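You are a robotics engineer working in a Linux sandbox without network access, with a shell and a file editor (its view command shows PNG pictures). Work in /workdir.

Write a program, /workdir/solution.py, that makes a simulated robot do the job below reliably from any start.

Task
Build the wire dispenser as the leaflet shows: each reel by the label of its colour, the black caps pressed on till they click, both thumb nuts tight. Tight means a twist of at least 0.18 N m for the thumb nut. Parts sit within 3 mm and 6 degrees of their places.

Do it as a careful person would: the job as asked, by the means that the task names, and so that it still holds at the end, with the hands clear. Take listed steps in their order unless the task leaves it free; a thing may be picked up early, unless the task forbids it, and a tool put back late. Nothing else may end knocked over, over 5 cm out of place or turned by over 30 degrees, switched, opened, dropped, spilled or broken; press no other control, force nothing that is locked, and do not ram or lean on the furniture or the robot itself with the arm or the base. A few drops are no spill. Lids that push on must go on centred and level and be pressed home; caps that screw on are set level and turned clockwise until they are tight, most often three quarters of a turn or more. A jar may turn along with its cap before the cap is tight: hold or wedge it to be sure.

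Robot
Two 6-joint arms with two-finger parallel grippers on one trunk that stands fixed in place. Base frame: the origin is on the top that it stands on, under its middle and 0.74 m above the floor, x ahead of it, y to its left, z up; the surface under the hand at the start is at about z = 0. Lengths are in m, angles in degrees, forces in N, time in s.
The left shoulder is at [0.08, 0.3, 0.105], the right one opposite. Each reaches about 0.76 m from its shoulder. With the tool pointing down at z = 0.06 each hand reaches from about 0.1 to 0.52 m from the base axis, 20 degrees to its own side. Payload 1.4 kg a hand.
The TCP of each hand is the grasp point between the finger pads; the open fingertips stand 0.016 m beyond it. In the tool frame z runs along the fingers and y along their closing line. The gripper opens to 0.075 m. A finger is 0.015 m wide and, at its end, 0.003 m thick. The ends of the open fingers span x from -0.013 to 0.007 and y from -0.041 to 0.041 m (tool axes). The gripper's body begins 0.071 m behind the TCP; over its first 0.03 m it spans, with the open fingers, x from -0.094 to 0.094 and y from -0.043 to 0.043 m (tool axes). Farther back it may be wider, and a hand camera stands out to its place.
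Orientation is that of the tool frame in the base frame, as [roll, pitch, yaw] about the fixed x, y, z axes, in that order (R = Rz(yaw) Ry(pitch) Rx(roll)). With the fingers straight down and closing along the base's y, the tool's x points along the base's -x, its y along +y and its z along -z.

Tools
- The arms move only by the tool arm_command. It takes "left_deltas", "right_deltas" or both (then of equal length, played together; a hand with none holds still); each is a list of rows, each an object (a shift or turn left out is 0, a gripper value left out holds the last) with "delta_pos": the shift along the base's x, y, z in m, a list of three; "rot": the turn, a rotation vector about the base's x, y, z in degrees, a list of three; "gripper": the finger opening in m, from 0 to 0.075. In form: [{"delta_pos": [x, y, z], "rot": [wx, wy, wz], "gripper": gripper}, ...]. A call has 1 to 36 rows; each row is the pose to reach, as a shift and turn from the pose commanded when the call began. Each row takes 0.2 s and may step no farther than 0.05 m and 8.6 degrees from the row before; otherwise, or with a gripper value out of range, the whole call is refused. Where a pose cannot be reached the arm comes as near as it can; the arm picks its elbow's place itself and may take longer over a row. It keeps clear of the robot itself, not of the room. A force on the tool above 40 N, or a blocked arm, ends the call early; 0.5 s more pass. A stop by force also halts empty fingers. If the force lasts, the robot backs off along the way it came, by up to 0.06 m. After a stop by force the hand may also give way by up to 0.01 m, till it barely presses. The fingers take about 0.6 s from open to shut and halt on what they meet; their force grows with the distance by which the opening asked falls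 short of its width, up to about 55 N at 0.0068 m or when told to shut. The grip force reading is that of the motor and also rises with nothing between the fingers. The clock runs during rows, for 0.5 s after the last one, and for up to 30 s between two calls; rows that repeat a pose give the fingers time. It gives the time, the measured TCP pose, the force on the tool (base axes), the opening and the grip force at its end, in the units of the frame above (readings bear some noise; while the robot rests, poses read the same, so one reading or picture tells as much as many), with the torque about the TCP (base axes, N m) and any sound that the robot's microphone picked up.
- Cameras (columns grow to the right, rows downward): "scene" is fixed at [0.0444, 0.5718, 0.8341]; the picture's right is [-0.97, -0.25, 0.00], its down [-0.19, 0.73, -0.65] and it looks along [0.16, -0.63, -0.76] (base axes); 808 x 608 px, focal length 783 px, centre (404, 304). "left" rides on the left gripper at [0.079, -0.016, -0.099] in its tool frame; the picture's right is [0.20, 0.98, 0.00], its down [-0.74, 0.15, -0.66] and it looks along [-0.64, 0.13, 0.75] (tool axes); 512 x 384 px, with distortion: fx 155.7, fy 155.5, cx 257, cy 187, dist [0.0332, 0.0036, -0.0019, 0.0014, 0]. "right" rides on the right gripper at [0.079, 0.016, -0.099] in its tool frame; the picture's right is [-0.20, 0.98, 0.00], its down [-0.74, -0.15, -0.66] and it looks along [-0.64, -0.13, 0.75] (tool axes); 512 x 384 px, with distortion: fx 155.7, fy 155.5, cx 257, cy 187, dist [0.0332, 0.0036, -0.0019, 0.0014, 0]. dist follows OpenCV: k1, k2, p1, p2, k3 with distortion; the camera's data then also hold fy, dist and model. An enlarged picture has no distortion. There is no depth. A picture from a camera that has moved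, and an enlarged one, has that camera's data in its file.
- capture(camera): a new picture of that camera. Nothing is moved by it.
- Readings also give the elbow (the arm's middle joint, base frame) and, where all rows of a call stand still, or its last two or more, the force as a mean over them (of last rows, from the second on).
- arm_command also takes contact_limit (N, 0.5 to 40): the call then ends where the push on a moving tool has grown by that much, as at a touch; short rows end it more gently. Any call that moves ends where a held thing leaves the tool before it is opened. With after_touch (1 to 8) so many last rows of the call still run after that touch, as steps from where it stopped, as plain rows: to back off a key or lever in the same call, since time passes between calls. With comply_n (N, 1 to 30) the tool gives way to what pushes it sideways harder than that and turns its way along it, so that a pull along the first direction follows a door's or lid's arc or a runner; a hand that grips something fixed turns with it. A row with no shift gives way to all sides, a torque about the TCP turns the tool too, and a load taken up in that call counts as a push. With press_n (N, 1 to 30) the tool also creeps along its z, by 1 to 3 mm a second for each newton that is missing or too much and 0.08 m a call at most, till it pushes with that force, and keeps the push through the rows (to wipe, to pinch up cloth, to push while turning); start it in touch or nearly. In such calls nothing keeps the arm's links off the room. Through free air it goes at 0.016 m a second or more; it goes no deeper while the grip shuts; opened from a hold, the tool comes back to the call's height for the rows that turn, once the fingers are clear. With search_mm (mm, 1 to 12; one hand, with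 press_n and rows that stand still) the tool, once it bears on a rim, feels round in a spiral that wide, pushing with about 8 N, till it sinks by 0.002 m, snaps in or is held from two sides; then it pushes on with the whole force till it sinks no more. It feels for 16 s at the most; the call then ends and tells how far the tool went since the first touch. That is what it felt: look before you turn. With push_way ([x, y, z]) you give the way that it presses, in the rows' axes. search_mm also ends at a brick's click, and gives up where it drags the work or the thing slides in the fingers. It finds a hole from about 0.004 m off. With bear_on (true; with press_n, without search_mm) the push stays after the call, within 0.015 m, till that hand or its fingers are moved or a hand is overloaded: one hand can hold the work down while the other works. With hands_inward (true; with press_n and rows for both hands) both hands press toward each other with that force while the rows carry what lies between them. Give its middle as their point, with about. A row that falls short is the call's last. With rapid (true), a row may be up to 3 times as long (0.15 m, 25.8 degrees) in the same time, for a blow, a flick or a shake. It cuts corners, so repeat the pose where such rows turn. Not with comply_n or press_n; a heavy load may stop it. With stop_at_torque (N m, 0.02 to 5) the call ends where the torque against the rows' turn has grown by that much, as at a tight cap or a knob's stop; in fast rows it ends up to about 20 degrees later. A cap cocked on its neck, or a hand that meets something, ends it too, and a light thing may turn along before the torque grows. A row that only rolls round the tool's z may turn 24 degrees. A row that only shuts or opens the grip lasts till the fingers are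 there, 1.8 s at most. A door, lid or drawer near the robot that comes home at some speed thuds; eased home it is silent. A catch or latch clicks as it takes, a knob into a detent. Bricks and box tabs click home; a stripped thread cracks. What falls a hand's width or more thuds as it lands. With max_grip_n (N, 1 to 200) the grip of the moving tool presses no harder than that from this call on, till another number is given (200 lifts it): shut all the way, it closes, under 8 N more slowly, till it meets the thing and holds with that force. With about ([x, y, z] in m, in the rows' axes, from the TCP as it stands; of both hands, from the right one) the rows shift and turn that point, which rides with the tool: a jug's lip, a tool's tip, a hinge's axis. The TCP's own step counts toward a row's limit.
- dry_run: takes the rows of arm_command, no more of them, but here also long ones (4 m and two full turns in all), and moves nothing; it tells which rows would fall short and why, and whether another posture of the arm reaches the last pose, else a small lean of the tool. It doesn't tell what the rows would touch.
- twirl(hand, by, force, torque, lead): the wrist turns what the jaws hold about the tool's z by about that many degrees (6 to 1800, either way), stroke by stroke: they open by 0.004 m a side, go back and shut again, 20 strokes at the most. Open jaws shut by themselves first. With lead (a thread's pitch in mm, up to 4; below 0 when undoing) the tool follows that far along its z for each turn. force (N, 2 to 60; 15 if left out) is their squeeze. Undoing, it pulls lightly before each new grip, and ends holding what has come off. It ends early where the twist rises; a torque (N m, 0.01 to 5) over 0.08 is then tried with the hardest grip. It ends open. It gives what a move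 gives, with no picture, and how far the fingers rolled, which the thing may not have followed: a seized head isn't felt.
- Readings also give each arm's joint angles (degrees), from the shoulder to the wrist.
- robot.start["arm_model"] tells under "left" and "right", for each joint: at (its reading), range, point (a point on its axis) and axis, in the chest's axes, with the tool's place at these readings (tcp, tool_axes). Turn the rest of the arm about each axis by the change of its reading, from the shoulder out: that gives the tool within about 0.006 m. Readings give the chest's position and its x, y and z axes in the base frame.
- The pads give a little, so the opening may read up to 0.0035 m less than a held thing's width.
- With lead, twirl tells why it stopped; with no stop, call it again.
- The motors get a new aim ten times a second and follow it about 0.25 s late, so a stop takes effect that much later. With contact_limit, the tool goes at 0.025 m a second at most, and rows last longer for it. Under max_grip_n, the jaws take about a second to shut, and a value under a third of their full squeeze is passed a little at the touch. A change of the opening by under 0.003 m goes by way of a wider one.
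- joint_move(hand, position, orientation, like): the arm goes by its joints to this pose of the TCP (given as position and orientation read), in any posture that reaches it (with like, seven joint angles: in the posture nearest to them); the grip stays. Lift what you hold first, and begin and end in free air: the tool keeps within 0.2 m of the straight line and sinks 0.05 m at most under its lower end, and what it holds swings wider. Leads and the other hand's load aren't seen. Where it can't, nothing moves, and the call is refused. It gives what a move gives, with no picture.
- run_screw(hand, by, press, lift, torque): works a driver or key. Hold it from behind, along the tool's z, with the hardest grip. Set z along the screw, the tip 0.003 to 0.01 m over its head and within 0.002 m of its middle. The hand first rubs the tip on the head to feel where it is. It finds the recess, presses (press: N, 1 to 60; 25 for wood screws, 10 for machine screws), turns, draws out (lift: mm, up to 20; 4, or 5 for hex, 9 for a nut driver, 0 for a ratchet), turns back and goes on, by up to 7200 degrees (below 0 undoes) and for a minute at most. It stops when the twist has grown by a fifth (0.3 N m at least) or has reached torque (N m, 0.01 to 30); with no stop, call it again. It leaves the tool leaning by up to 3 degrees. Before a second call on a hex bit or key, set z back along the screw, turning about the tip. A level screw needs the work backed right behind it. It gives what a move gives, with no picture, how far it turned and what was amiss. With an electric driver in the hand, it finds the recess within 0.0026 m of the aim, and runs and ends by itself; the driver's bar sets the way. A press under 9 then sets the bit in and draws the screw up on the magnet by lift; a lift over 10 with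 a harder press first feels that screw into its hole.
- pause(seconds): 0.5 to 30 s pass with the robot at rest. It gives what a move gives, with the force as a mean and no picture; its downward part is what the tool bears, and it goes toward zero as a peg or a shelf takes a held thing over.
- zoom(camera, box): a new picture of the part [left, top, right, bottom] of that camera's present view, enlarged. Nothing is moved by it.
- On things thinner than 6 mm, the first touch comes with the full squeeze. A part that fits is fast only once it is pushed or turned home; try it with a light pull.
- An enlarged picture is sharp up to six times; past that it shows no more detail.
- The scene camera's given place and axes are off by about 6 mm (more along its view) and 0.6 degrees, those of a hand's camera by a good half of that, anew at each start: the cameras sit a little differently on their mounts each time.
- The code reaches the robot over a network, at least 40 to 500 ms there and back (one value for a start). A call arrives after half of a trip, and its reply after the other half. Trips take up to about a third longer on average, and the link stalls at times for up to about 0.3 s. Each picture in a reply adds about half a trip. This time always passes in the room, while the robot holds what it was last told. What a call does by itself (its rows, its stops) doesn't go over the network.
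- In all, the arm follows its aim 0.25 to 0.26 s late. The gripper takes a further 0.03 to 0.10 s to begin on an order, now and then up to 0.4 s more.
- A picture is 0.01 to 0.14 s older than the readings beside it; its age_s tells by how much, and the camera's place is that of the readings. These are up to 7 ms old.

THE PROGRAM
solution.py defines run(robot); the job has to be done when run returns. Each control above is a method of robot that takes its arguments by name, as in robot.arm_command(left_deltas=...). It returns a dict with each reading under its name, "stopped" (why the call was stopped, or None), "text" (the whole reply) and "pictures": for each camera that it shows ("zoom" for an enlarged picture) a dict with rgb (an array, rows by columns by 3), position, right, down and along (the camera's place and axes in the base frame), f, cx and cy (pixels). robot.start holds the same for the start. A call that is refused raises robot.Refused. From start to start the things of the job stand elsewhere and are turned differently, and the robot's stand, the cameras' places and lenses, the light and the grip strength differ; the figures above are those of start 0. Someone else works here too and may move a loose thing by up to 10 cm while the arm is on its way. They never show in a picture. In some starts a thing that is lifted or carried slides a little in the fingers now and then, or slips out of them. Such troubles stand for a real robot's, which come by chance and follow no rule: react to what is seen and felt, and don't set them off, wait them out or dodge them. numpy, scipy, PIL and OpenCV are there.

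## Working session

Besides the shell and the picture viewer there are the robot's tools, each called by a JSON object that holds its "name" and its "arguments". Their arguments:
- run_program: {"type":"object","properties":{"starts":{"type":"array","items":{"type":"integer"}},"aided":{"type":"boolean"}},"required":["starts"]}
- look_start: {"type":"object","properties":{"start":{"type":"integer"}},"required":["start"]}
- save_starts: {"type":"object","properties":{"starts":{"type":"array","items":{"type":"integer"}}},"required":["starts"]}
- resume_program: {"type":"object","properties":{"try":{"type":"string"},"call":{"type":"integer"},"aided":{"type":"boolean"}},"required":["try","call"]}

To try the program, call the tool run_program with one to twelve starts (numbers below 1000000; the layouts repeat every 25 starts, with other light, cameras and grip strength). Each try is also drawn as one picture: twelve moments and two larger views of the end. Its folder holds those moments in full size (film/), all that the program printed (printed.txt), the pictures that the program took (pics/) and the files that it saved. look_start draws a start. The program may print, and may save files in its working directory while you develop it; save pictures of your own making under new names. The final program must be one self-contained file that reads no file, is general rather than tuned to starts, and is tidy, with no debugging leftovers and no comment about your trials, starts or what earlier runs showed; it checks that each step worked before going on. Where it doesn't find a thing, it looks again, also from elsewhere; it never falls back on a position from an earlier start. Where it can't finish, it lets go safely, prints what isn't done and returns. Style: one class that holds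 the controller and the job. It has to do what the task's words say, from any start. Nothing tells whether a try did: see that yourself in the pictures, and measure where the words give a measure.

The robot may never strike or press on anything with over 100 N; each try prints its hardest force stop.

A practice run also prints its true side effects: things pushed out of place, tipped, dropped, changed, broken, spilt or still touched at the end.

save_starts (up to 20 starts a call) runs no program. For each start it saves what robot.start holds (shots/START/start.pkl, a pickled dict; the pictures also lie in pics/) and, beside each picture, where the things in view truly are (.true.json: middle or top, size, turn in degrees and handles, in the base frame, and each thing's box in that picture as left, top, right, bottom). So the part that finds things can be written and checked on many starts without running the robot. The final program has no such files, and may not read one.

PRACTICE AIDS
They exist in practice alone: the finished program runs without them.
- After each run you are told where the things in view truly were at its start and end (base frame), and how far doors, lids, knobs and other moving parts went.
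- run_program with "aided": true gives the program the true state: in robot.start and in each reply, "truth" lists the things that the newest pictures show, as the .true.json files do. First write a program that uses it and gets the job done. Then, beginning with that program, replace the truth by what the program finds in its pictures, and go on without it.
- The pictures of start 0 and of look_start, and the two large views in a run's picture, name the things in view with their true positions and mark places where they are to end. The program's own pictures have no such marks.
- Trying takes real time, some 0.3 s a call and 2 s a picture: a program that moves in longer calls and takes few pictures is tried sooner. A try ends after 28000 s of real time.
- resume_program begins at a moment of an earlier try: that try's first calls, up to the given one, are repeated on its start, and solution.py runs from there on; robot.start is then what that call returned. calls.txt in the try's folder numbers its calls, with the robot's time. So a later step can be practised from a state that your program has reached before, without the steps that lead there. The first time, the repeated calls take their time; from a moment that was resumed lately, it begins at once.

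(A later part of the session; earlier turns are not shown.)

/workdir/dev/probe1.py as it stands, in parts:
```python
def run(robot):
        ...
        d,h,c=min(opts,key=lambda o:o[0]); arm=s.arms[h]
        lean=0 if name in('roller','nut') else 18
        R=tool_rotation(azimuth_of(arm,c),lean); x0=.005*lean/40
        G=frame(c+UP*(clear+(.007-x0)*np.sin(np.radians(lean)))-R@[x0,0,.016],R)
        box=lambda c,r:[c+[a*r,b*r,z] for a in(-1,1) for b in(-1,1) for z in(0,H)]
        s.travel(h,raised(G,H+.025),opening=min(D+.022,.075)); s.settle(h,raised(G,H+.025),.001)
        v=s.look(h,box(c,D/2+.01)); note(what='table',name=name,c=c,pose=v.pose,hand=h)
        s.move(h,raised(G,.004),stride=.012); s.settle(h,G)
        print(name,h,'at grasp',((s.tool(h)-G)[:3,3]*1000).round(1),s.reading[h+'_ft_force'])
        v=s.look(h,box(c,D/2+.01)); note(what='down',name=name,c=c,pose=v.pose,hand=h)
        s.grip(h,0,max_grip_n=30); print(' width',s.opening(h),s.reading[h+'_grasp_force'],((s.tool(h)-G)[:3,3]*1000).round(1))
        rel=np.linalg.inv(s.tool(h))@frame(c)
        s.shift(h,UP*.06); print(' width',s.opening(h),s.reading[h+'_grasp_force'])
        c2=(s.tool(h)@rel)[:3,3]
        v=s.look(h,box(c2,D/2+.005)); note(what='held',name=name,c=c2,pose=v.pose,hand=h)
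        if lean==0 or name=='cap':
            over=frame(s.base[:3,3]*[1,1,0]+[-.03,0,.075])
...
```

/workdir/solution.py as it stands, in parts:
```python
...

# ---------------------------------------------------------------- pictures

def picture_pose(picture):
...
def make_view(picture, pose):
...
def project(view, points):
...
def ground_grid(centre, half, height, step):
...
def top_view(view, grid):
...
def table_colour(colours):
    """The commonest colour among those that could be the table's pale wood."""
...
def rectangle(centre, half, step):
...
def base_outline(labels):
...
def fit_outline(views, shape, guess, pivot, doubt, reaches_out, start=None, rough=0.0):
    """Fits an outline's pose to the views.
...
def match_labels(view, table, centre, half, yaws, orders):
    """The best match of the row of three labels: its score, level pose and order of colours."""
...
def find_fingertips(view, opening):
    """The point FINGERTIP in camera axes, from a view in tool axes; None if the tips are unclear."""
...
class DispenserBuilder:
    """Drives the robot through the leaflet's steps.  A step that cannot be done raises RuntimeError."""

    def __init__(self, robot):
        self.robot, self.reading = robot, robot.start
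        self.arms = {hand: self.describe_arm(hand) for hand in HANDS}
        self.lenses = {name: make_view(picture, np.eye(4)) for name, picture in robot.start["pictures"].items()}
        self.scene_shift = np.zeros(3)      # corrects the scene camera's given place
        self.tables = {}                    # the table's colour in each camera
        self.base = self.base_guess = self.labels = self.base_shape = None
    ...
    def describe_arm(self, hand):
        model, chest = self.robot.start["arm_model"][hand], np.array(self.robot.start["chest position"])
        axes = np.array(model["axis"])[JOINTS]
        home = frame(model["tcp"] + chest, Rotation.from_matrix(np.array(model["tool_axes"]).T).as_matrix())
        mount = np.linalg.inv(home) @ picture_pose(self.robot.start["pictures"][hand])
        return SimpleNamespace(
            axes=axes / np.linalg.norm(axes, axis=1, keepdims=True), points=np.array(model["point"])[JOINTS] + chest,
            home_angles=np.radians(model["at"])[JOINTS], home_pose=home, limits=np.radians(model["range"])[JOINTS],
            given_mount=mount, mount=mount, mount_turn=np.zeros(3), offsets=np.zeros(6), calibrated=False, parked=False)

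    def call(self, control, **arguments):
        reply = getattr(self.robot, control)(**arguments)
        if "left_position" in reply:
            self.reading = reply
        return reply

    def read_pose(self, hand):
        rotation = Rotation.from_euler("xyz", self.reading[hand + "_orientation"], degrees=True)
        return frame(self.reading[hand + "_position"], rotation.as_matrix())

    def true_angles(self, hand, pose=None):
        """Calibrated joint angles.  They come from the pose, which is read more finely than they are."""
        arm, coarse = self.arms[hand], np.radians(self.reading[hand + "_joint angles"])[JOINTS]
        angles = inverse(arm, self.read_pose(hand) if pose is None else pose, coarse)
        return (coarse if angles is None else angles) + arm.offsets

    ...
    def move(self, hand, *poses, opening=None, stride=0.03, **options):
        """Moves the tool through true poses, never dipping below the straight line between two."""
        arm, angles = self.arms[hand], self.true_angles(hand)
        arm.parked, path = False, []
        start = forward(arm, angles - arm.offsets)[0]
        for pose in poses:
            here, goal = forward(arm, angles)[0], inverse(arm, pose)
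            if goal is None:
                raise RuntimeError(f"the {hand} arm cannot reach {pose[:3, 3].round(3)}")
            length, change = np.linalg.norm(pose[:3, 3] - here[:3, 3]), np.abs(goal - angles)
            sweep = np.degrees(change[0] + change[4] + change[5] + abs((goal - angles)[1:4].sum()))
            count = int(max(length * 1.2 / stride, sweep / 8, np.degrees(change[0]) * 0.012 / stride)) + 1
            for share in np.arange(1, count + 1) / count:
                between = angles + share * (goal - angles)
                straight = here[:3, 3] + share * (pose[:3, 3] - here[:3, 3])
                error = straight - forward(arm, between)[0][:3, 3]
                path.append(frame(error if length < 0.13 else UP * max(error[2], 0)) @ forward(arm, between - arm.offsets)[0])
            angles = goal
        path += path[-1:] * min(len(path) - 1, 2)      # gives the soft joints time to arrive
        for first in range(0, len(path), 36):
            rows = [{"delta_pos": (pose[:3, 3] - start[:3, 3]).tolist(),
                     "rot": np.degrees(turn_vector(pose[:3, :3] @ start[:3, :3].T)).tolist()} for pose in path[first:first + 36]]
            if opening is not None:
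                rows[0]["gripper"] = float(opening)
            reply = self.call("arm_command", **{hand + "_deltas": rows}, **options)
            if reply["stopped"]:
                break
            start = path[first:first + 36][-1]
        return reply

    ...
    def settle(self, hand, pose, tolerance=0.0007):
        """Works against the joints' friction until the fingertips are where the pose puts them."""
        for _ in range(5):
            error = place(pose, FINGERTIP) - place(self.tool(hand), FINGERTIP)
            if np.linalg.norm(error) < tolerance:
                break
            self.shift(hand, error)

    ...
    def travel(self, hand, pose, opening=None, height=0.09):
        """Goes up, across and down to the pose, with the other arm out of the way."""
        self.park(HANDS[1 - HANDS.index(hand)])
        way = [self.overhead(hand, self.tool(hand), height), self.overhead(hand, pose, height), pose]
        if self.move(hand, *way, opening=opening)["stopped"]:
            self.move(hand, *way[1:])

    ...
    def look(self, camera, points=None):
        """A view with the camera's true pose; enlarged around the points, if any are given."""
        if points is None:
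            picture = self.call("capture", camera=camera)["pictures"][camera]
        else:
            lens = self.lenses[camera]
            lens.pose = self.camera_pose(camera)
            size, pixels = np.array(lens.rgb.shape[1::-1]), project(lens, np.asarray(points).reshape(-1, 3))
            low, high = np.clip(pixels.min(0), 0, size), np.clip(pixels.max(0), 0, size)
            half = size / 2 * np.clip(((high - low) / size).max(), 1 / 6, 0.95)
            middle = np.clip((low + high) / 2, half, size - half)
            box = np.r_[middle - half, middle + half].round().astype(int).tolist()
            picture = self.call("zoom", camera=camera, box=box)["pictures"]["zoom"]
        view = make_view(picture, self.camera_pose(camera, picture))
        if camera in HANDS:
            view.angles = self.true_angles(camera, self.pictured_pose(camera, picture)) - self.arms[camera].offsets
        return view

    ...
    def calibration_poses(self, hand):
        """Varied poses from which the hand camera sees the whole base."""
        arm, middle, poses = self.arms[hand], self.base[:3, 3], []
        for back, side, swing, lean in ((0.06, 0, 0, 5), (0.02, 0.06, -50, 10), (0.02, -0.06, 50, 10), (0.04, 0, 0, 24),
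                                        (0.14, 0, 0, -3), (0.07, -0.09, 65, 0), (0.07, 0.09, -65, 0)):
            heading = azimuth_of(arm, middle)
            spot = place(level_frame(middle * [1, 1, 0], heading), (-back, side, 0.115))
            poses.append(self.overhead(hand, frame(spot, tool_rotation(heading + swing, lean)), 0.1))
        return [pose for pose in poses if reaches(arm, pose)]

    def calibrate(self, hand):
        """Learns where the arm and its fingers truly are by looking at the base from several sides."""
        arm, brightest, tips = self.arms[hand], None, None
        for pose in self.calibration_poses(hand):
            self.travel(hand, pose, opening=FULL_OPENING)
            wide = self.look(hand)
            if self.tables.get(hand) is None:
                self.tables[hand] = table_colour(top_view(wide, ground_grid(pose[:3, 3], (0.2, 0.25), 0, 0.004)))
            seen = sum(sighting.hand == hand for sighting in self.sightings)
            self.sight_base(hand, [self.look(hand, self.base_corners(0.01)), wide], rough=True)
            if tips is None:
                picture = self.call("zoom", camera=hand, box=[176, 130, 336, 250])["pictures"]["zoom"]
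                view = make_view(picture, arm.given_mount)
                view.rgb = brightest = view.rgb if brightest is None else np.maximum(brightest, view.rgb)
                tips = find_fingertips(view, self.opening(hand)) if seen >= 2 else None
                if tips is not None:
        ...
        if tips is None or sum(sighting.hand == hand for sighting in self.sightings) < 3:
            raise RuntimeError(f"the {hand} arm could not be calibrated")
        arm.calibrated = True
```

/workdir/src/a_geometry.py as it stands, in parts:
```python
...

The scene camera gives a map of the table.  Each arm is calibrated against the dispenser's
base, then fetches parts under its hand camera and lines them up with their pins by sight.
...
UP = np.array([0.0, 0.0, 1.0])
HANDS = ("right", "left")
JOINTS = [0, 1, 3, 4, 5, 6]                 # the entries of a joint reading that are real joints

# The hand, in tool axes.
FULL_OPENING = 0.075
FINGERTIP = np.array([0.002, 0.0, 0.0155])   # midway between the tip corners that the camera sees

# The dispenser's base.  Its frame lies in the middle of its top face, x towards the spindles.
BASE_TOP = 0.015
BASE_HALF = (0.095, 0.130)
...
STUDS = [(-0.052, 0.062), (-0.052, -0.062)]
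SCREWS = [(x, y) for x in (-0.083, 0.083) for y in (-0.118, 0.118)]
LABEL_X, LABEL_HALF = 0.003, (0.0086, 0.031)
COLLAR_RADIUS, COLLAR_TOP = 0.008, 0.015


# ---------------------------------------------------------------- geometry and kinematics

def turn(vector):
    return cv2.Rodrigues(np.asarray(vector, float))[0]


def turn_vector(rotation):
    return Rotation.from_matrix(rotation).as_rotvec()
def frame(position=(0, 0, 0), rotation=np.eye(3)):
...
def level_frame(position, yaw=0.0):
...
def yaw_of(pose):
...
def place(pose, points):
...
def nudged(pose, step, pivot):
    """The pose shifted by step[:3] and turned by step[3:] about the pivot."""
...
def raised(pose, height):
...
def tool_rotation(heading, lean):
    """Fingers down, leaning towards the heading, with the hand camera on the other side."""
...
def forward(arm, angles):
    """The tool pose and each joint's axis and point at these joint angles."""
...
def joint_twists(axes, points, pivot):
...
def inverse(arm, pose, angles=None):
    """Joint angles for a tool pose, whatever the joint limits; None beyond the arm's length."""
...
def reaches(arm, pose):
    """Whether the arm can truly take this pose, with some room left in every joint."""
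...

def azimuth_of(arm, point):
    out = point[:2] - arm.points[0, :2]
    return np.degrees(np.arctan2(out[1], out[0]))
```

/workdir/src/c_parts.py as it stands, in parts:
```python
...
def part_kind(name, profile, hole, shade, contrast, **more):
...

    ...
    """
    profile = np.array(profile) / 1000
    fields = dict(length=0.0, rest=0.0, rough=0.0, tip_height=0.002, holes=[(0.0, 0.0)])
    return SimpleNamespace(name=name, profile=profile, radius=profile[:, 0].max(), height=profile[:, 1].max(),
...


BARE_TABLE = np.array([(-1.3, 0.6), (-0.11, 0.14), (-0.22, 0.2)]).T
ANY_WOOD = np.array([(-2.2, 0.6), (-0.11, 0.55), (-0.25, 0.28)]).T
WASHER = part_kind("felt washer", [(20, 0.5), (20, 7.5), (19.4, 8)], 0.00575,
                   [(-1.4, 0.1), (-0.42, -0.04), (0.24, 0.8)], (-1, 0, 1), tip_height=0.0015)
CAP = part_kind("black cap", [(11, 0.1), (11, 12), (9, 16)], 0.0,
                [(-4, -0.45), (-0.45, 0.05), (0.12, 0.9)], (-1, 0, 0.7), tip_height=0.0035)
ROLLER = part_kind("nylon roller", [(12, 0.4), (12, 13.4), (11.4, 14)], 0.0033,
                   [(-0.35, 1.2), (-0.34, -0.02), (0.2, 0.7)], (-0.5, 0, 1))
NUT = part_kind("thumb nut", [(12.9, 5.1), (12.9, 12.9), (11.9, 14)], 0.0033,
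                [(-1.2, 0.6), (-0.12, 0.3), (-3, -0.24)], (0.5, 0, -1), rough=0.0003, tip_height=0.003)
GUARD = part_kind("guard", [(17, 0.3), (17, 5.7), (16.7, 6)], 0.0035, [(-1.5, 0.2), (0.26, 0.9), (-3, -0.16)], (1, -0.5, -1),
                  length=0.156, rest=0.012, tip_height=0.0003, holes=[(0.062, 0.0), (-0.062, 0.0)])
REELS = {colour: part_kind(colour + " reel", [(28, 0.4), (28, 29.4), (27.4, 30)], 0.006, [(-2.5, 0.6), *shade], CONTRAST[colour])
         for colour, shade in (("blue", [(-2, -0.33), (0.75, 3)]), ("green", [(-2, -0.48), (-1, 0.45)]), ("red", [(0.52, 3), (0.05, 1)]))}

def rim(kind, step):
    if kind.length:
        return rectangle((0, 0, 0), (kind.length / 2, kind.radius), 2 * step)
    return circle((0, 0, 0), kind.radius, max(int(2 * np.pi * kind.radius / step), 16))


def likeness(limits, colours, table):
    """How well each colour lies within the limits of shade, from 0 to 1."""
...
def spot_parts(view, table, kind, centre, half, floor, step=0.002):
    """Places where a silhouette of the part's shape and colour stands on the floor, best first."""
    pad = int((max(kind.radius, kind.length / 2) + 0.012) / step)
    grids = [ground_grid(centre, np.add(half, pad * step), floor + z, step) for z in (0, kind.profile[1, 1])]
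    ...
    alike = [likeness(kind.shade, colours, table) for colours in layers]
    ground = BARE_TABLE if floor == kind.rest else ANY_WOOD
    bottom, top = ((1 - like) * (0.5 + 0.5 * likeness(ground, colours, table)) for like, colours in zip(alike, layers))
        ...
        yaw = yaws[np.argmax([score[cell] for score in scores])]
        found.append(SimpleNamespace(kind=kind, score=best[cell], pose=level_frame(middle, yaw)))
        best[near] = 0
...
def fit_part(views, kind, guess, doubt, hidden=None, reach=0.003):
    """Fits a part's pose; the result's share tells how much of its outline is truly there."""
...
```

```bash
cd /workdir && python3 - <<'E'
p='src/a_geometry.py'; s=open(p).read()
a=s.index("# The hand, in tool axes."); b=s.index("# ---------------------------------------------------------------- geometry")
s=s[:a]+'''# The hand, in tool axes.
FULL_OPENING = 0.075
FINGERTIP = np.array([0.002, 0.0, 0.0155])  # midway between the tip corners that the camera sees
FINGER = [(0.016, -0.0084, 0.0022, 0.003), (0.0, -0.022, 0.004, 0.006),         # z, least x, most x, thickness
          (-0.014, -0.03, 0.006, 0.0115), (-0.028, -0.035, 0.008, 0.018)]
LEANS = (-30, -20, -10, 0, 6, 12, 18, 24, 30, 36, 41)
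GRIP_FORCE = 30
NUT_TORQUE = 0.26

# The dispenser's base.  Its frame lies in the middle of its top face, x towards the spindles.
BASE_TOP = 0.017
BASE_HALF = (0.095, 0.130)
SPINDLES = [(0.048, y) for y in (0.085, 0.0, -0.085)]
PINS = [(-0.041, 0.0), (-0.064, 0.029), (-0.064, -0.029)]
STUDS = [(-0.052, 0.062), (-0.052, -0.062)]
SCREWS = [(x, y) for x in (-0.083, 0.083) for y in (-0.118, 0.118)]
LABEL_X, LABEL_HALF = 0.003, (0.0086, 0.031)
COLLAR_RADIUS, COLLAR_TOP = 0.008, 0.015
SPINDLE_SHOULDER, SPINDLE_TOP, PIN_TOP, STUD_TOP = 0.039, 0.048, 0.015, 0.031


'''+s[b:]
s=s.replace('''def azimuth_of(arm, point):
    out = point[:2] - arm.points[0, :2]
    return np.degrees(np.arctan2(out[1], out[0]))
''','''def azimuth_of(arm, point):
    out = point[:2] - arm.points[0, :2]
    return np.degrees(np.arctan2(out[1], out[0]))


def distance_of(arm, point):
    return np.linalg.norm(point[..., :2] - arm.points[0, :2], axis=-1)


def outwards(arm, pose, length):
    """The pose moved away from the arm's foot."""
    out = np.r_[pose[:2, 3] - arm.points[0, :2], 0]
    return frame(length * out / np.linalg.norm(out)) @ pose


def wrapped(degrees, period=360):
    return (degrees + period / 2) % period - period / 2


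def box_corners(pose, half, height):
    return place(pose, [(a * half[0], b * half[1], z) for a in (-1, 1) for b in (-1, 1) for z in (0, height)])


def hand_points(opening):
    """Points on the fingers, the gripper's body, its camera and the wrist, in tool axes."""
    points = [(x, side * (opening / 2 + y), z) for z, least, most, thickness in FINGER
              for x in np.linspace(least, most, 3) for y in (0, thickness) for side in (-1, 1)]
    points += [(x, y, -0.062) for x in (-0.07, -0.03, 0.02) for y in (-0.05, 0, 0.05)]
    points += [(x, y, z) for x, z in ((0.06, -0.078), (0.095, -0.08), (0.12, -0.105)) for y in (-0.035, -0.012, 0.012, 0.035)]
    points += [(x, y, -0.13) for x in (-0.1, -0.044) for y in (-0.04, 0.04)]
    return np.array(points)


def grasp_pose(kind, position, heading, lean):
    """The tool pose that has the part's axis on the finger pads and the tips just above its underside."""
    rotation, (end, least, most, _) = tool_rotation(heading, lean), FINGER[0]
    contact = np.clip(kind.pad_x + 0.0001 * lean, -0.006, -0.0005)
    droop = min(rotation[2, 0] * (x - contact) for x in (least, most))
    return frame(position + UP * (kind.tip_height - droop) - rotation @ [contact, 0, end], rotation)
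''')
open(p,'w').write(s)
p='src/c_parts.py'; s=open(p).read()
s=s.replace("tip_height=0.002, holes","tip_height=0.002, pad_x=-0.003, holes").replace("rough=0.0003, tip_height=0.003)","rough=0.0003, tip_height=0.003, pad_x=-0.001)")
s=s.replace('''

def rim(kind, step):''','''
KINDS = [WASHER, *REELS.values(), CAP, ROLLER, GUARD, NUT]


def extent(kind):
    """Half the part's length and half its width."""
    return np.array([max(kind.length / 2, kind.radius), kind.radius])


def covers(kind, pose, points, margin):
    """Which points lie over the part, or within the margin of it."""
    local = place(np.linalg.inv(pose), points)[..., :2]
    if kind.length:
        return (np.abs(local) < extent(kind) + margin).all(-1)
    return np.linalg.norm(local, axis=-1) < kind.radius + margin


def rim(kind, step):''').replace("return rectangle((0, 0, 0), (kind.length / 2, kind.radius), 2 * step)","return rectangle((0, 0, 0), extent(kind), 2 * step)")
s=s.replace("int((max(kind.radius, kind.length / 2) + 0.012) / step)","int((extent(kind)[0] + 0.012) / step)")
s=s.replace("ground = BARE_TABLE if floor == kind.rest else ANY_WOOD","ground = BARE_TABLE if floor < BASE_TOP else ANY_WOOD")
open(p,'w').write(s)
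E
cat > src/d_robot.py <<'E'
# ---------------------------------------------------------------- the controller and the job

MAP_STEP = 0.003
MAP = ground_grid((0.35, -0.05), (0.45, 0.75), 0, MAP_STEP)
TILES = [(x, y) for x in (0.17, 0.38, 0.59) for y in (-0.57, -0.34, -0.11, 0.12, 0.35)]
TILE_HALF = (0.11, 0.12)


class DispenserBuilder:
    """Drives the robot through the leaflet's steps.  A step that cannot be done raises RuntimeError."""

    def __init__(self, robot):
        self.robot, self.reading = robot, robot.start
        self.arms = {hand: self.describe_arm(hand) for hand in HANDS}
        self.lenses = {name: make_view(picture, np.eye(4)) for name, picture in robot.start["pictures"].items()}
        self.scene_pose = picture_pose(robot.start["pictures"]["scene"])
        self.tables = {}                    # the table's colour in each camera
        self.base = self.base_guess = self.labels = self.base_shape = None
        self.sightings = []                 # hand camera fits of the base, for calibration
        self.bare = np.zeros(MAP.shape[:2], bool)       # where bare table has been seen
        self.loose = []                     # parts believed to lie about
        self.decoys = []                    # places where a closer look showed no part
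        self.fitted = []                    # parts that sit on the base
        self.held = None

    # ------------------------------------------------------------ readings and motion

    def describe_arm(self, hand):
        model, chest = self.robot.start["arm_model"][hand], np.array(self.robot.start["chest position"])
        axes = np.array(model["axis"])[JOINTS]
        home = frame(model["tcp"] + chest, Rotation.from_matrix(np.array(model["tool_axes"]).T).as_matrix())
        mount = np.linalg.inv(home) @ picture_pose(self.robot.start["pictures"][hand])
        return SimpleNamespace(
            axes=axes / np.linalg.norm(axes, axis=1, keepdims=True), points=np.array(model["point"])[JOINTS] + chest,
            home_angles=np.radians(model["at"])[JOINTS], home_pose=home, limits=np.radians(model["range"])[JOINTS],
            given_mount=mount, mount=mount, mount_error=np.zeros(6), offsets=np.zeros(6), tips=None, parked=False)

    def call(self, control, **arguments):
        reply = getattr(self.robot, control)(**arguments)
        if "left_position" in reply:
            self.reading = reply
        return reply

    def read_pose(self, hand):
        rotation = Rotation.from_euler("xyz", self.reading[hand + "_orientation"], degrees=True)
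        return frame(self.reading[hand + "_position"], rotation.as_matrix())

    def true_angles(self, hand, pose=None):
        """Calibrated joint angles.  They come from the pose, which is read more finely than they are."""
        arm, coarse = self.arms[hand], np.radians(self.reading[hand + "_joint angles"])[JOINTS]
        angles = inverse(arm, self.read_pose(hand) if pose is None else pose, coarse)
        return (coarse if angles is None else angles) + arm.offsets

    def tool(self, hand):
        return forward(self.arms[hand], self.true_angles(hand))[0]

    def opening(self, hand):
        return self.reading[hand + "_width"]

    def path_through(self, hand, poses, stride):
        """Poses, as the arm reads them, that lead through true poses and never dip below a straight line."""
        arm, angles = self.arms[hand], self.true_angles(hand)
        path = [forward(arm, angles - arm.offsets)[0]]
        for pose in poses:
            here, goal = forward(arm, angles)[0], inverse(arm, pose)
            if goal is None:
                raise RuntimeError(f"the {hand} arm cannot reach {pose[:3, 3].round(3)}")
            length, change = np.linalg.norm(pose[:3, 3] - here[:3, 3]), np.abs(goal - angles)
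            sweep = np.degrees(change[0] + change[4] + change[5] + abs((goal - angles)[1:4].sum()))
            count = int(max(length * 1.2 / stride, sweep / 8, np.degrees(change[0]) * 0.012 / stride)) + 1
            for share in np.arange(1, count + 1) / count:
                between = angles + share * (goal - angles)
                straight = here[:3, 3] + share * (pose[:3, 3] - here[:3, 3])
                error = straight - forward(arm, between)[0][:3, 3]
                path.append(frame(error if length < 0.13 else UP * max(error[2], 0)) @ forward(arm, between - arm.offsets)[0])
            angles = goal
        return path

    def move(self, hand, *poses, opening=None, stride=0.03, **options):
        self.arms[hand].parked = False
        path = self.path_through(hand, poses, stride)
        path += path[-1:] * min(len(path) - 2, 2)       # gives the soft joints time to arrive
        for first in range(0, len(path) - 1, 36):
            rows = rows_along(path[first:first + 37])
            if opening is not None:
                rows[0]["gripper"] = float(opening)
            reply = self.call("arm_command", **{hand + "_deltas": rows}, **options)
            if reply["stopped"]:
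                break
        return reply

    def shift(self, hand, offset, **options):
        return self.move(hand, frame(offset) @ self.tool(hand), **options)

    def can_take(self, hand, *poses):
        """Whether the arm reaches these poses without meeting the robot itself."""
        arm = self.arms[hand]
        if not all(reaches(arm, pose) for pose in poses):
            return False
        if min(distance_of(arm, pose[:3, 3]) for pose in poses) > 0.26 and min(np.hypot(*pose[:2, 3]) for pose in poses) > 0.22:
            return True
        start = self.overhead(hand, poses[0], 0.09)
        path = [self.read_pose(hand)] + [forward(arm, inverse(arm, pose) - arm.offsets)[0] for pose in (start, *poses)]
        return "fall short" not in self.call("dry_run", **{hand + "_deltas": rows_along(path)})["text"]

    def settle(self, hand, pose, tolerance=0.0007, steps=5):
        """Works against the joints' friction until the fingertips are where the pose puts them."""
        for _ in range(steps):
            error = place(pose, FINGERTIP) - place(self.tool(hand), FINGERTIP)
            if np.linalg.norm(error) < tolerance or self.move(hand, pose)["stopped"]:
                break
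        return np.linalg.norm(place(pose, FINGERTIP) - place(self.tool(hand), FINGERTIP))

    def grip(self, hand, opening, force=GRIP_FORCE):
        return self.call("arm_command", **{hand + "_deltas": [{"gripper": float(opening)}]}, max_grip_n=force)

    def overhead(self, hand, pose, height, farthest=1.0):
        """The pose with its fingertips at this height at least, moved to where the arm is at ease."""
        arm = self.arms[hand]
        distance = distance_of(arm, pose[:3, 3])
        pose = raised(outwards(arm, pose, np.clip(distance, 0.24, farthest) - distance), max(height - place(pose, FINGERTIP)[2], 0))
        for _ in range(45):
            if reaches(arm, pose) or distance_of(arm, pose[:3, 3]) < 0.2:
                break
            pose = outwards(arm, pose, -0.008)
        return pose

    def travel(self, hand, pose, opening=None, height=0.1):
        """Goes up, across and down to the pose, with the other arm out of the way."""
        self.park(HANDS[1 - HANDS.index(hand)])
        self.swing(hand, pose, opening, height)

    def swing(self, hand, pose, opening, height):
        for _ in range(2):
            here = self.tool(hand)
            way = [self.overhead(hand, end, height) for end in (here, pose)]
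            if np.linalg.norm(here[:2, 3] - pose[:2, 3]) > 0.1:
                way[1:1] = [self.overhead(hand, end, height, 0.4) for end in (here, pose)]
            if not self.move(hand, *way, pose, opening=opening)["stopped"] or self.lost_grip():
                break

    def park(self, hand):
        arm = self.arms[hand]
        if not arm.parked:
            heading = 110.0 * np.sign(arm.points[0, 1])
            spot = place(level_frame(arm.points[0] * [1, 1, 0], heading), (0.27, 0, 0.15))
            self.swing(hand, frame(spot, tool_rotation(heading, 8)), None, 0.11)
            arm.parked = True

    # ------------------------------------------------------------ looking

    def look(self, camera, points=None):
        """A view with the camera's true pose; enlarged around the points, if any are given."""
        if points is None:
            picture = self.call("capture", camera=camera)["pictures"][camera]
        else:
            lens = self.lenses[camera]
            lens.pose = self.camera_pose(camera)
            size, pixels = np.array(lens.rgb.shape[1::-1]), project(lens, np.asarray(points).reshape(-1, 3))
            low, high = np.clip(pixels.min(0), 0, size), np.clip(pixels.max(0), 0, size)
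            half = size / 2 * np.clip(((high - low) / size).max(), 1 / 6, 0.95)
            middle = np.clip((low + high) / 2, half, size - half)
            box = np.r_[middle - half, middle + half].round().astype(int).tolist()
            picture = self.call("zoom", camera=camera, box=box)["pictures"]["zoom"]
        view = make_view(picture, self.camera_pose(camera, picture))
        if camera in HANDS:
            view.angles = self.true_angles(camera, self.pictured_pose(camera, picture)) - self.arms[camera].offsets
        if self.tables.get(camera) is None and points is None:
            self.tables[camera] = table_colour(top_view(view, ground_grid((0.3, view.pose[1, 3] * (camera in HANDS)), (0.2, 0.35), 0, 0.005)))
        return view

    def pictured_pose(self, hand, picture):
        return picture_pose(picture) @ np.linalg.inv(self.arms[hand].given_mount)

    def camera_pose(self, camera, picture=None):
        if camera not in HANDS:
            return self.scene_pose
        arm = self.arms[camera]
        return forward(arm, self.true_angles(camera, picture and self.pictured_pose(camera, picture)))[0] @ arm.mount

    def look_over(self, point):
        """Brings the nearer hand's camera high over a point of the table; returns that hand."""
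        hand = min(HANDS, key=lambda name: abs(distance_of(self.arms[name], point) - 0.3))
        arm = self.arms[hand]
        lean = np.interp(distance_of(arm, point), (0.12, 0.3, 0.6), (-25, 0, 25))
        pose = frame(np.r_[point[:2], 0.17], tool_rotation(azimuth_of(arm, point), lean))
        self.travel(hand, self.overhead(hand, pose, 0.15, 0.38), FULL_OPENING)
        return hand

    # ------------------------------------------------------------ the base and calibration

    def find_base(self):
        """Finds the base and the order of its labels; returns the scene camera's view of it, if it has one."""
        orders = list(itertools.permutations(REELS))
        for point in (None, (0.3, -0.2), (0.3, 0.1), (0.3, -0.4)):
            camera = "scene" if point is None else self.look_over(np.array(point))
            view = self.look(camera)
            if self.tables[camera] is None:
                continue
            _, pose, self.labels = match_labels(view, self.tables[camera], (0.38, -0.05), (0.15, 0.4), range(-30, 31, 5), orders)
            self.base_shape = base_outline(self.labels)
            view = self.look(camera, box_corners(pose, np.add(BASE_HALF, 0.02), 0))
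            fit = fit_outline([view], self.base_shape, pose, pose[:3, 3], [0.01] * 3 + [0.04, 0.04, 0.1], (0.005, 0.003, 0.002, 0.001, 0.001))
            trace("base", camera, self.labels, fit.on_edge.sum(), fit.pose[:3, 3], yaw_of(fit.pose))
            if fit.on_edge.mean() > 0.45:
                self.base = self.base_guess = level_frame(np.r_[fit.pose[:2, 3], BASE_TOP], yaw_of(fit.pose))
                return np.linalg.inv(fit.pose) @ view.pose if camera == "scene" else None
        raise RuntimeError("the dispenser's base was not found")

    def sight_base(self, hand, views, rough=False):
        """The fit of the base to these views of one moment, or None if they show too little of it."""
        pivot = place(views[0].pose @ np.linalg.inv(self.arms[hand].mount), FINGERTIP)
        if rough:
            yaws = yaw_of(self.base) + np.arange(-8, 9, 2)
            guess = match_labels(views[0], self.tables[hand], self.base[:3, 3], (0.04, 0.04), yaws, [self.labels])[1]
            fit = fit_outline(views, self.base_shape, guess, guess[:3, 3], [0.01] * 3 + [0.06] * 3, (0.008, 0.008, 0.005, 0.003, 0.002, 0.001))
            fit = fit_outline(views, self.base_shape, fit.pose, pivot, [0.01] * 3 + [0.06] * 3, (0.003, 0.002, 0.001, 0.001))
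        else:
            fit = fit_outline(views, self.base_shape, self.base, pivot, [0.002] * 3 + [0.006] * 3, (0.003, 0.003, 0.002, 0.001, 0.001))
        spread = np.sqrt(np.diag(fit.covariance))
        trace("sight", hand, fit.on_edge.sum(), fit.on_edge[-112:].sum(), (spread * 1000).round(2), (fit.step[:3] * 1000).round(1), np.degrees(fit.step[3:]).round(2))
        return fit if fit.on_edge.sum() > (130 if rough else 50) and spread[:3].max() < 0.003 else None

    def solve_calibration(self):
        """Fits the base's pose, the joints' offsets and the cameras' mounts to all that was seen."""
        doubt = np.r_[0.015, 0.015, 0.0005, 0.03, np.tile([0.03] * 6 + [0.005] * 6, 2)]
        for _ in range(4):
            origin = self.base[:3, 3]
            state = np.concatenate([origin - self.base_guess[:3, 3], [np.radians(yaw_of(self.base) - yaw_of(self.base_guess))]]
                                   + [np.r_[arm.offsets, arm.mount_error] for arm in self.arms.values()])
            information, pull = np.diag(doubt ** -2), -state / doubt ** 2
            for first, (hand, arm) in zip((4, 16), self.arms.items()):
                for sighting in (sighting for sighting in self.sightings if sighting.hand == hand):
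                    tool, axes, points = forward(arm, sighting.angles + arm.offsets)
                    tip, gap = place(tool, FINGERTIP), self.base @ sighting.camera @ np.linalg.inv(tool @ arm.mount)
                    error = np.r_[place(gap, tip) - tip, turn_vector(gap[:3, :3])]
                    jacobian = np.zeros((6, len(state)))
                    jacobian[:3, :3], jacobian[:, 3] = -np.eye(3), -np.r_[np.cross(UP, tip - origin), UP]
                    jacobian[:, first:first + 12] = np.c_[joint_twists(axes, points, tip), np.kron(np.eye(2), tool[:3, :3])]
                    weight = sighting.weight / max(1.0, np.sqrt(error @ sighting.weight @ error) / 4)
                    information += jacobian.T @ weight @ jacobian
                    pull += jacobian.T @ weight @ error
                if arm.tips is not None:
                    shift = np.arange(first + 6, first + 9)
                    information[shift, shift] += 0.0003 ** -2
                    pull[shift] += (FINGERTIP - place(arm.mount, arm.tips)) / 0.0003 ** 2
            step = np.linalg.solve(information, pull)
            self.base = nudged(self.base, np.r_[step[:3], UP * step[3]], origin)
            for arm, change in zip(self.arms.values(), step[4:].reshape(2, 12)):
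                arm.offsets, arm.mount_error = arm.offsets + change[:6], arm.mount_error + change[6:]
                arm.mount = nudged(arm.mount, change[6:], FINGERTIP)

    def calibration_poses(self, hand):
        """Varied poses from which the hand camera sees the whole base."""
        arm, middle, poses = self.arms[hand], self.base[:3, 3], []
        for back, side, swing, lean in ((0.06, 0, 0, 5), (0.02, 0.06, -50, 10), (0.02, -0.06, 50, 10), (0.04, 0, 0, 24),
                                        (0.14, 0, 0, -3), (0.07, -0.09, 65, 0), (0.07, 0.09, -65, 0)):
            heading = azimuth_of(arm, middle)
            spot = place(level_frame(middle * [1, 1, 0], heading), (-back, side, 0.12))
            poses.append(self.overhead(hand, frame(spot, tool_rotation(heading + swing, lean)), 0.1))
        return [pose for pose in poses if reaches(arm, pose)]

    def calibrate(self, hand):
        """Learns where the arm and its fingers truly are by looking at the base from several sides."""
        arm, fingers, seen = self.arms[hand], [], 0
        self.park(HANDS[1 - HANDS.index(hand)])
        for number, pose in enumerate(self.calibration_poses(hand)):
            if number:
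                self.move(hand, pose)
            else:
                self.travel(hand, pose, FULL_OPENING)
            wide = self.look(hand)
            views = [self.look(hand, box_corners(self.base, np.add(BASE_HALF, 0.01), 0)), wide]
            fit = self.sight_base(hand, views, rough=True) if self.tables[hand] is not None else None
            if fit is not None:
                seen += 1
                self.sightings.append(SimpleNamespace(
                    hand=hand, angles=wide.angles, camera=np.linalg.inv(fit.pose) @ views[0].pose, wide=wide,
                    weight=np.linalg.inv(fit.covariance + np.diag([0.0005] * 3 + [0.002] * 3) ** 2)))
            if arm.tips is None:
                view = make_view(self.call("zoom", camera=hand, box=[176, 130, 336, 250])["pictures"]["zoom"], arm.given_mount)
                fingers.append(view.rgb)
                view.rgb = np.max(fingers, 0)       # the fingers stay dark while the background changes
                arm.tips = find_fingertips(view, self.opening(hand)) if len(fingers) > 2 else None
            self.solve_calibration()
        trace("calibrated", hand, np.degrees(arm.offsets).round(2), (arm.mount_error * 1000).round(1), arm.tips is not None and ((place(arm.mount, arm.tips) - FINGERTIP) * 1000).round(1), self.base[:3, 3].round(4), yaw_of(self.base))
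        if arm.tips is None or seen < 3:
            raise RuntimeError(f"the {hand} arm could not be calibrated")

    def get_bearings(self):
        """Ties both arms and all cameras to the dispenser's base, and maps the table."""
        for hand in HANDS:
            self.park(hand)
        scene_from_base = self.find_base()
        for hand in HANDS:
            self.calibrate(hand)
        if scene_from_base is not None:
            self.scene_pose = self.base @ scene_from_base
        for sighting in self.sightings:
            sighting.wide.pose = self.base @ sighting.camera
            self.note_bare_table(sighting.hand, sighting.wide)
        self.survey()

E
cat > src/e_job.py <<'E'
    # ------------------------------------------------------------ the map of the table

    def note_bare_table(self, camera, view):
        eye = view.pose[:3, 3]
        steep = np.linalg.norm(MAP[..., :2] - eye[:2], axis=-1) < 1.7 * eye[2]
        bare = (likeness(BARE_TABLE, top_view(view, MAP), self.tables[camera]) > 0.6) & steep
        self.bare |= cv2.morphologyEx(bare.astype(np.uint8), cv2.MORPH_OPEN, np.ones((3, 3))) > 0

    def over_base(self, points, margin=0.0):
        return (np.abs(place(np.linalg.inv(self.base), points)[..., :2]) < np.add(BASE_HALF, margin)).all(-1)

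    def heights(self, ignored=None):
        """How high things may stand on each cell of the map, leaving out one part."""
        heights = np.where(self.bare, 0.0, 0.03)
        rise = np.zeros(MAP.shape[1])
        for row in np.flatnonzero(MAP[:, 0, 0] > self.base[0, 3] + 0.135):      # a leaflet leans there
            rise = np.where(self.bare[row], 0, rise + 1.9 * MAP_STEP)
            heights[row] = np.maximum(heights[row], np.minimum(rise, 0.25))
        heights[self.over_base(MAP, 0.003)] = self.base[2, 3]
        for points, radius, top in ((SPINDLES, 0.006, SPINDLE_TOP), (PINS, 0.004, PIN_TOP), (STUDS, 0.008, COLLAR_TOP), (STUDS, 0.004, STUD_TOP)):
            for point in place(self.base, [(x, y, top) for x, y in points]):
                heights[np.linalg.norm(MAP[..., :2] - point[:2], axis=-1) < radius] = point[2]
        for part in self.fitted + [part for part in self.loose if part.score > 0.75 and part is not ignored]:
            inside = covers(part.kind, part.pose, MAP, 0.001)
            heights[inside] = np.maximum(heights[inside], part.pose[2, 3] + part.kind.height)
        if ignored is not None:
            heights[covers(ignored.kind, ignored.pose, MAP, 0.008) & ~self.over_base(MAP)] = 0
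        for foot in [(0, 0)] + [arm.points[0, :2] for arm in self.arms.values()]:
            heights[np.linalg.norm(MAP[..., :2] - foot, axis=-1) < 0.045] = 0.3
        return heights.astype(np.float32)

    def crowding(self, ignored=None):
        """A function that tells how badly points of the hand would run into things, or graze them."""
        heights = self.heights(ignored)
        layers = [(weight, cv2.dilate(heights, cv2.getStructuringElement(cv2.MORPH_ELLIPSE, (size, size))))
                  for weight, size in ((60, 3), (6, 7), (2, 11))]

        def cost(points):
            cells = np.clip(np.round((points - MAP[0, 0])[:, :2] / MAP_STEP), 0, np.subtract(heights.shape, 1)).astype(int)
            return sum(weight * np.linalg.norm(np.clip(layer[cells[:, 0], cells[:, 1]] - points[:, 2], 0, 0.015)) for weight, layer in layers)

        return cost

    def spot(self, camera, view, kind, centre, half):
        """The parts of one kind that a view shows loose, on the table or dropped on the base."""
        found = []
        for floor in {0.0, kind.rest, BASE_TOP}:
            for part in spot_parts(view, self.tables[camera], kind, centre, half, floor, 0.003 if kind.length else 0.002):
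                where = part.pose[:3, 3]
                in_place = any(done.kind is kind and covers(kind, done.pose, where, 0.02) for done in self.fitted)
                if self.over_base(where) == (floor == BASE_TOP) and not in_place:
                    found.append(part)
        return sorted(found, key=lambda part: -part.score)

    def remember(self, parts):
        for part in parts:
            twins = [known for known in self.loose if known.kind is part.kind and covers(part.kind, known.pose, part.pose[:3, 3], 0.005)]
            if all(part.score > twin.score for twin in twins):
                self.loose = [known for known in self.loose if not any(known is twin for twin in twins)] + [part]

    def forget(self, part):
        self.loose = [known for known in self.loose if known is not part]

    def scan_tile(self, camera, tile, kinds):
        view = self.look(camera, box_corners(frame((*tile, 0)), np.add(TILE_HALF, 0.08 if GUARD in kinds else 0.035), 0.03))
        self.note_bare_table(camera, view)
        for kind in kinds:
            parts = self.spot(camera, view, kind, tile, TILE_HALF)
            for part in parts:
                part.score -= 0.2 * sum(decoy.kind is kind and covers(kind, decoy.pose, part.pose[:3, 3], 0.005) for decoy in self.decoys)
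            self.remember(parts)

    def survey(self):
        """Lists the loose parts afresh with the scene camera."""
        for hand in HANDS:
            self.park(hand)
        self.loose = []
        if self.tables["scene"] is not None:
            for tile in TILES:
                self.scan_tile("scene", tile, KINDS)
        trace("survey", *[f"\n   {kind.name}: " + " ".join(f"{p.score:.2f}@{p.pose[0, 3]:.3f},{p.pose[1, 3]:.3f}" for p in sorted(self.loose, key=lambda p: -p.score) if p.kind is kind and p.score > 0.55) for kind in KINDS])

    def find(self, kind):
        """The likeliest loose parts of a kind; it looks again, and then with the hands, if none is sure."""
        def likely(least):
            parts = [part for part in self.loose if part.kind is kind and part.score > least]
            return [part for part in parts if part.score > max(other.score for other in parts) - 0.1]

        if not likely(0.78):
            self.survey()
        for tile in sorted(TILES, key=lambda tile: self.bare[(np.abs(MAP[..., :2] - tile) < TILE_HALF).all(-1)].mean() + (tile[0] > 0.5)):
            if likely(0.68):
                break
            self.scan_tile(self.look_over(np.array(tile)), tile, [kind])
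        if not likely(0.5):
            raise RuntimeError(f"no loose {kind.name} was found")
        return likely(0.5)

    # ------------------------------------------------------------ planning

    def grasps_at(self, kind, pose, opening, crowding, hands=HANDS, leans=LEANS):
        """Ways to have a part between the fingers at this pose, each with a cost; reach is not checked."""
        points, grasps = hand_points(opening), []
        for hand, lean in itertools.product(hands, leans):
            azimuth = azimuth_of(self.arms[hand], pose[:3, 3])
            swings = wrapped(yaw_of(pose) + np.array([0, 180]) - azimuth) if kind.length else np.arange(-105, 106, 15)
            for swing in swings:
                tool = grasp_pose(kind, pose[:3, 3], azimuth + swing, lean)
                cost = crowding(place(tool, points)) + ((lean - 8) / 50) ** 2 + (swing / 220) ** 2
                if distance_of(self.arms[hand], pose[:3, 3]) < 0.52 + 0.004 * lean:
                    grasps.append(SimpleNamespace(hand=hand, lean=lean, heading=azimuth + swing, pose=tool, cost=cost))
        return sorted(grasps, key=lambda grasp: grasp.cost)

    def placings(self, step):
        """For each hand and lean that can do a step, the best way to hold the part on its seat."""
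        best, kind = {}, step.kind
        leans = [0] if kind is NUT else [lean for lean in LEANS if -20 <= lean <= 36]
        for grasp in self.grasps_at(kind, self.base @ step.seat, 2 * kind.radius + 0.004, self.crowding(), leans=leans):
            arm, lift = self.arms[grasp.hand], step.post_top - step.seat[2, 3] + 0.012
            if (grasp.hand, grasp.lean) not in best and all(reaches(arm, outwards(arm, raised(grasp.pose, up), 0.006)) for up in (lift, 0)):
                best[grasp.hand, grasp.lean] = grasp
        if not best:
            raise RuntimeError(f"the place of the {kind.name} is out of reach")
        least = min(grasp.cost for grasp in best.values())
        return {key: grasp for key, grasp in best.items() if grasp.cost < least + 0.6}

    def approach(self, hand, kind, pose):
        """Where the hand looks at a part from, and where it then starts down on it."""
        arm, low = self.arms[hand], raised(pose, kind.height - kind.tip_height + 0.005)
        high = outwards(arm, raised(low, 0.036 - min(kind.height, 0.02)), max(0.14 - distance_of(arm, pose[:3, 3]), 0))
        return next((back for back in (outwards(arm, high, -draw) for draw in (0, 0.01, 0.02, 0.03)) if reaches(arm, back)), high), low

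    def plan_grasp(self, part, placings):
        """The best grasp that the robot can take; one that needs setting the part down again costs more."""
        least = min(placing.cost for placing in placings.values())
        grasps = self.grasps_at(part.kind, part.pose, 2 * part.kind.radius + 0.011, self.crowding(part))
        for grasp in grasps:
            placing = placings.get((grasp.hand, grasp.lean))
            grasp.cost += 0.8 if placing is None else placing.cost - least
            grasp.cost += sum(failed.hand == grasp.hand and abs(wrapped(failed.heading - grasp.heading, 180)) < 25 for failed in part.failures)
        for grasp in sorted(grasps, key=lambda grasp: grasp.cost):
            if self.can_take(grasp.hand, *self.approach(grasp.hand, part.kind, grasp.pose), grasp.pose):
                return grasp
        return None

    # ------------------------------------------------------------ picking up and setting down

    def measure_loose(self, hand, part):
        """Fits a loose part in a close view and updates its pose; tells whether it is really there."""
        kind = part.kind
        view = self.look(hand, box_corners(part.pose, extent(kind) + 0.008, kind.height))
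        doubt = [0.005, 0.005, 0.008 if kind.length else 0.002, 1e-4, 1e-4, 0.05 if kind.length else 1e-4]
        fit = fit_part([view], kind, part.pose, doubt)
        trace("loose", kind.name, round(fit.share, 2), (fit.pose[:3, 3] * 1000).round(1), (fit.step[:3] * 1000).round(1), round(yaw_of(fit.pose), 1))
        if fit.share > 0.55:
            part.pose, part.score = fit.pose, 1.0
        return fit.share > 0.55

    def relocate(self, hand, part):
        """Finds the part under the hand camera, where it was or nearby; tells whether that worked."""
        view, where = self.look(hand), part.pose[:3, 3]
        self.note_bare_table(hand, view)
        others = [known for known in self.loose if known.kind is part.kind and known is not part and known.score > 0.78]
        seen = self.spot(hand, view, part.kind, where, (0.11, 0.11))
        seen = [new for new in seen if not any(covers(part.kind, other.pose, new.pose[:3, 3], 0.003) for other in others)]
        for new in sorted(seen, key=lambda new: 2 * min(np.linalg.norm(new.pose[:2, 3] - where[:2]), 0.05) - new.score)[:2]:
            if self.measure_loose(hand, new):
                part.pose, part.score = new.pose, new.score
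                return True
        return False

    def pick_up(self, kind, placings):
        """One try at picking up a part of this kind; on success it is self.held."""
        plans = [(part, self.plan_grasp(part, placings)) for part in self.find(kind)]
        part, grasp = min(plans, key=lambda plan: np.inf if plan[1] is None else plan[1].cost)
        opening = 2 * kind.radius + 0.011
        for _ in range(3):
            if grasp is None:
                break
            trace("pick", kind.name, part.pose[:3, 3].round(3), grasp.hand, round(grasp.heading), grasp.lean, round(grasp.cost, 2), "direct" if (grasp.hand, grasp.lean) in placings else "relay")
            expected = part.pose
            self.travel(grasp.hand, self.approach(grasp.hand, kind, grasp.pose)[0], opening)
            if not self.relocate(grasp.hand, part):
                break
            earlier, grasp = grasp, self.plan_grasp(part, placings)
            if grasp is not None and grasp.hand == earlier.hand and np.linalg.norm(part.pose[:2, 3] - expected[:2, 3]) < 0.03:
                return self.take(part, grasp, opening)
        self.forget(part)
        self.decoys.append(part)

    def take(self, part, grasp, opening):
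        kind, hand = part.kind, grasp.hand
        high, low = self.approach(hand, kind, grasp.pose)
        turned = np.linalg.norm(turn_vector(self.tool(hand)[:3, :3].T @ low[:3, :3])) > 0.1
        self.move(hand, *([high] if turned else []), low, stride=0.015)
        if not self.measure_loose(hand, part):
            return
        heading = grasp.heading + (wrapped(yaw_of(part.pose) - grasp.heading, 180) if kind.length else 0)
        pose = grasp_pose(kind, part.pose[:3, 3], heading, grasp.lean)
        low = self.approach(hand, kind, pose)[1]
        self.settle(hand, low, 0.0015, 2)
        self.move(hand, raised(pose, 0.001), stride=0.008)
        miss = np.linalg.norm(self.tool(hand)[:3, 3] - pose[:3, 3])
        if miss < 0.0045:
            miss = self.settle(hand, pose, steps=4)
        if miss < 0.0025:
            grip = np.linalg.inv(self.tool(hand)) @ level_frame(part.pose[:3, 3], heading)
            self.held = SimpleNamespace(kind=kind, hand=hand, lean=grasp.lean, grip=frame((0, -grip[1, 3], 0)) @ grip)
            self.grip(hand, 0)
        trace("take", round(grasp.heading), grasp.lean, "miss", round(miss * 1000, 1), self.opening(hand), self.reading[hand + "_ft_force"])
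        if self.held is None or self.lost_grip():
            part.failures.append(grasp)
            self.held = None
            self.grip(hand, opening)
        else:
            self.forget(part)
        self.move(hand, low, high, stride=0.015)

    def lost_grip(self):
        held = self.held
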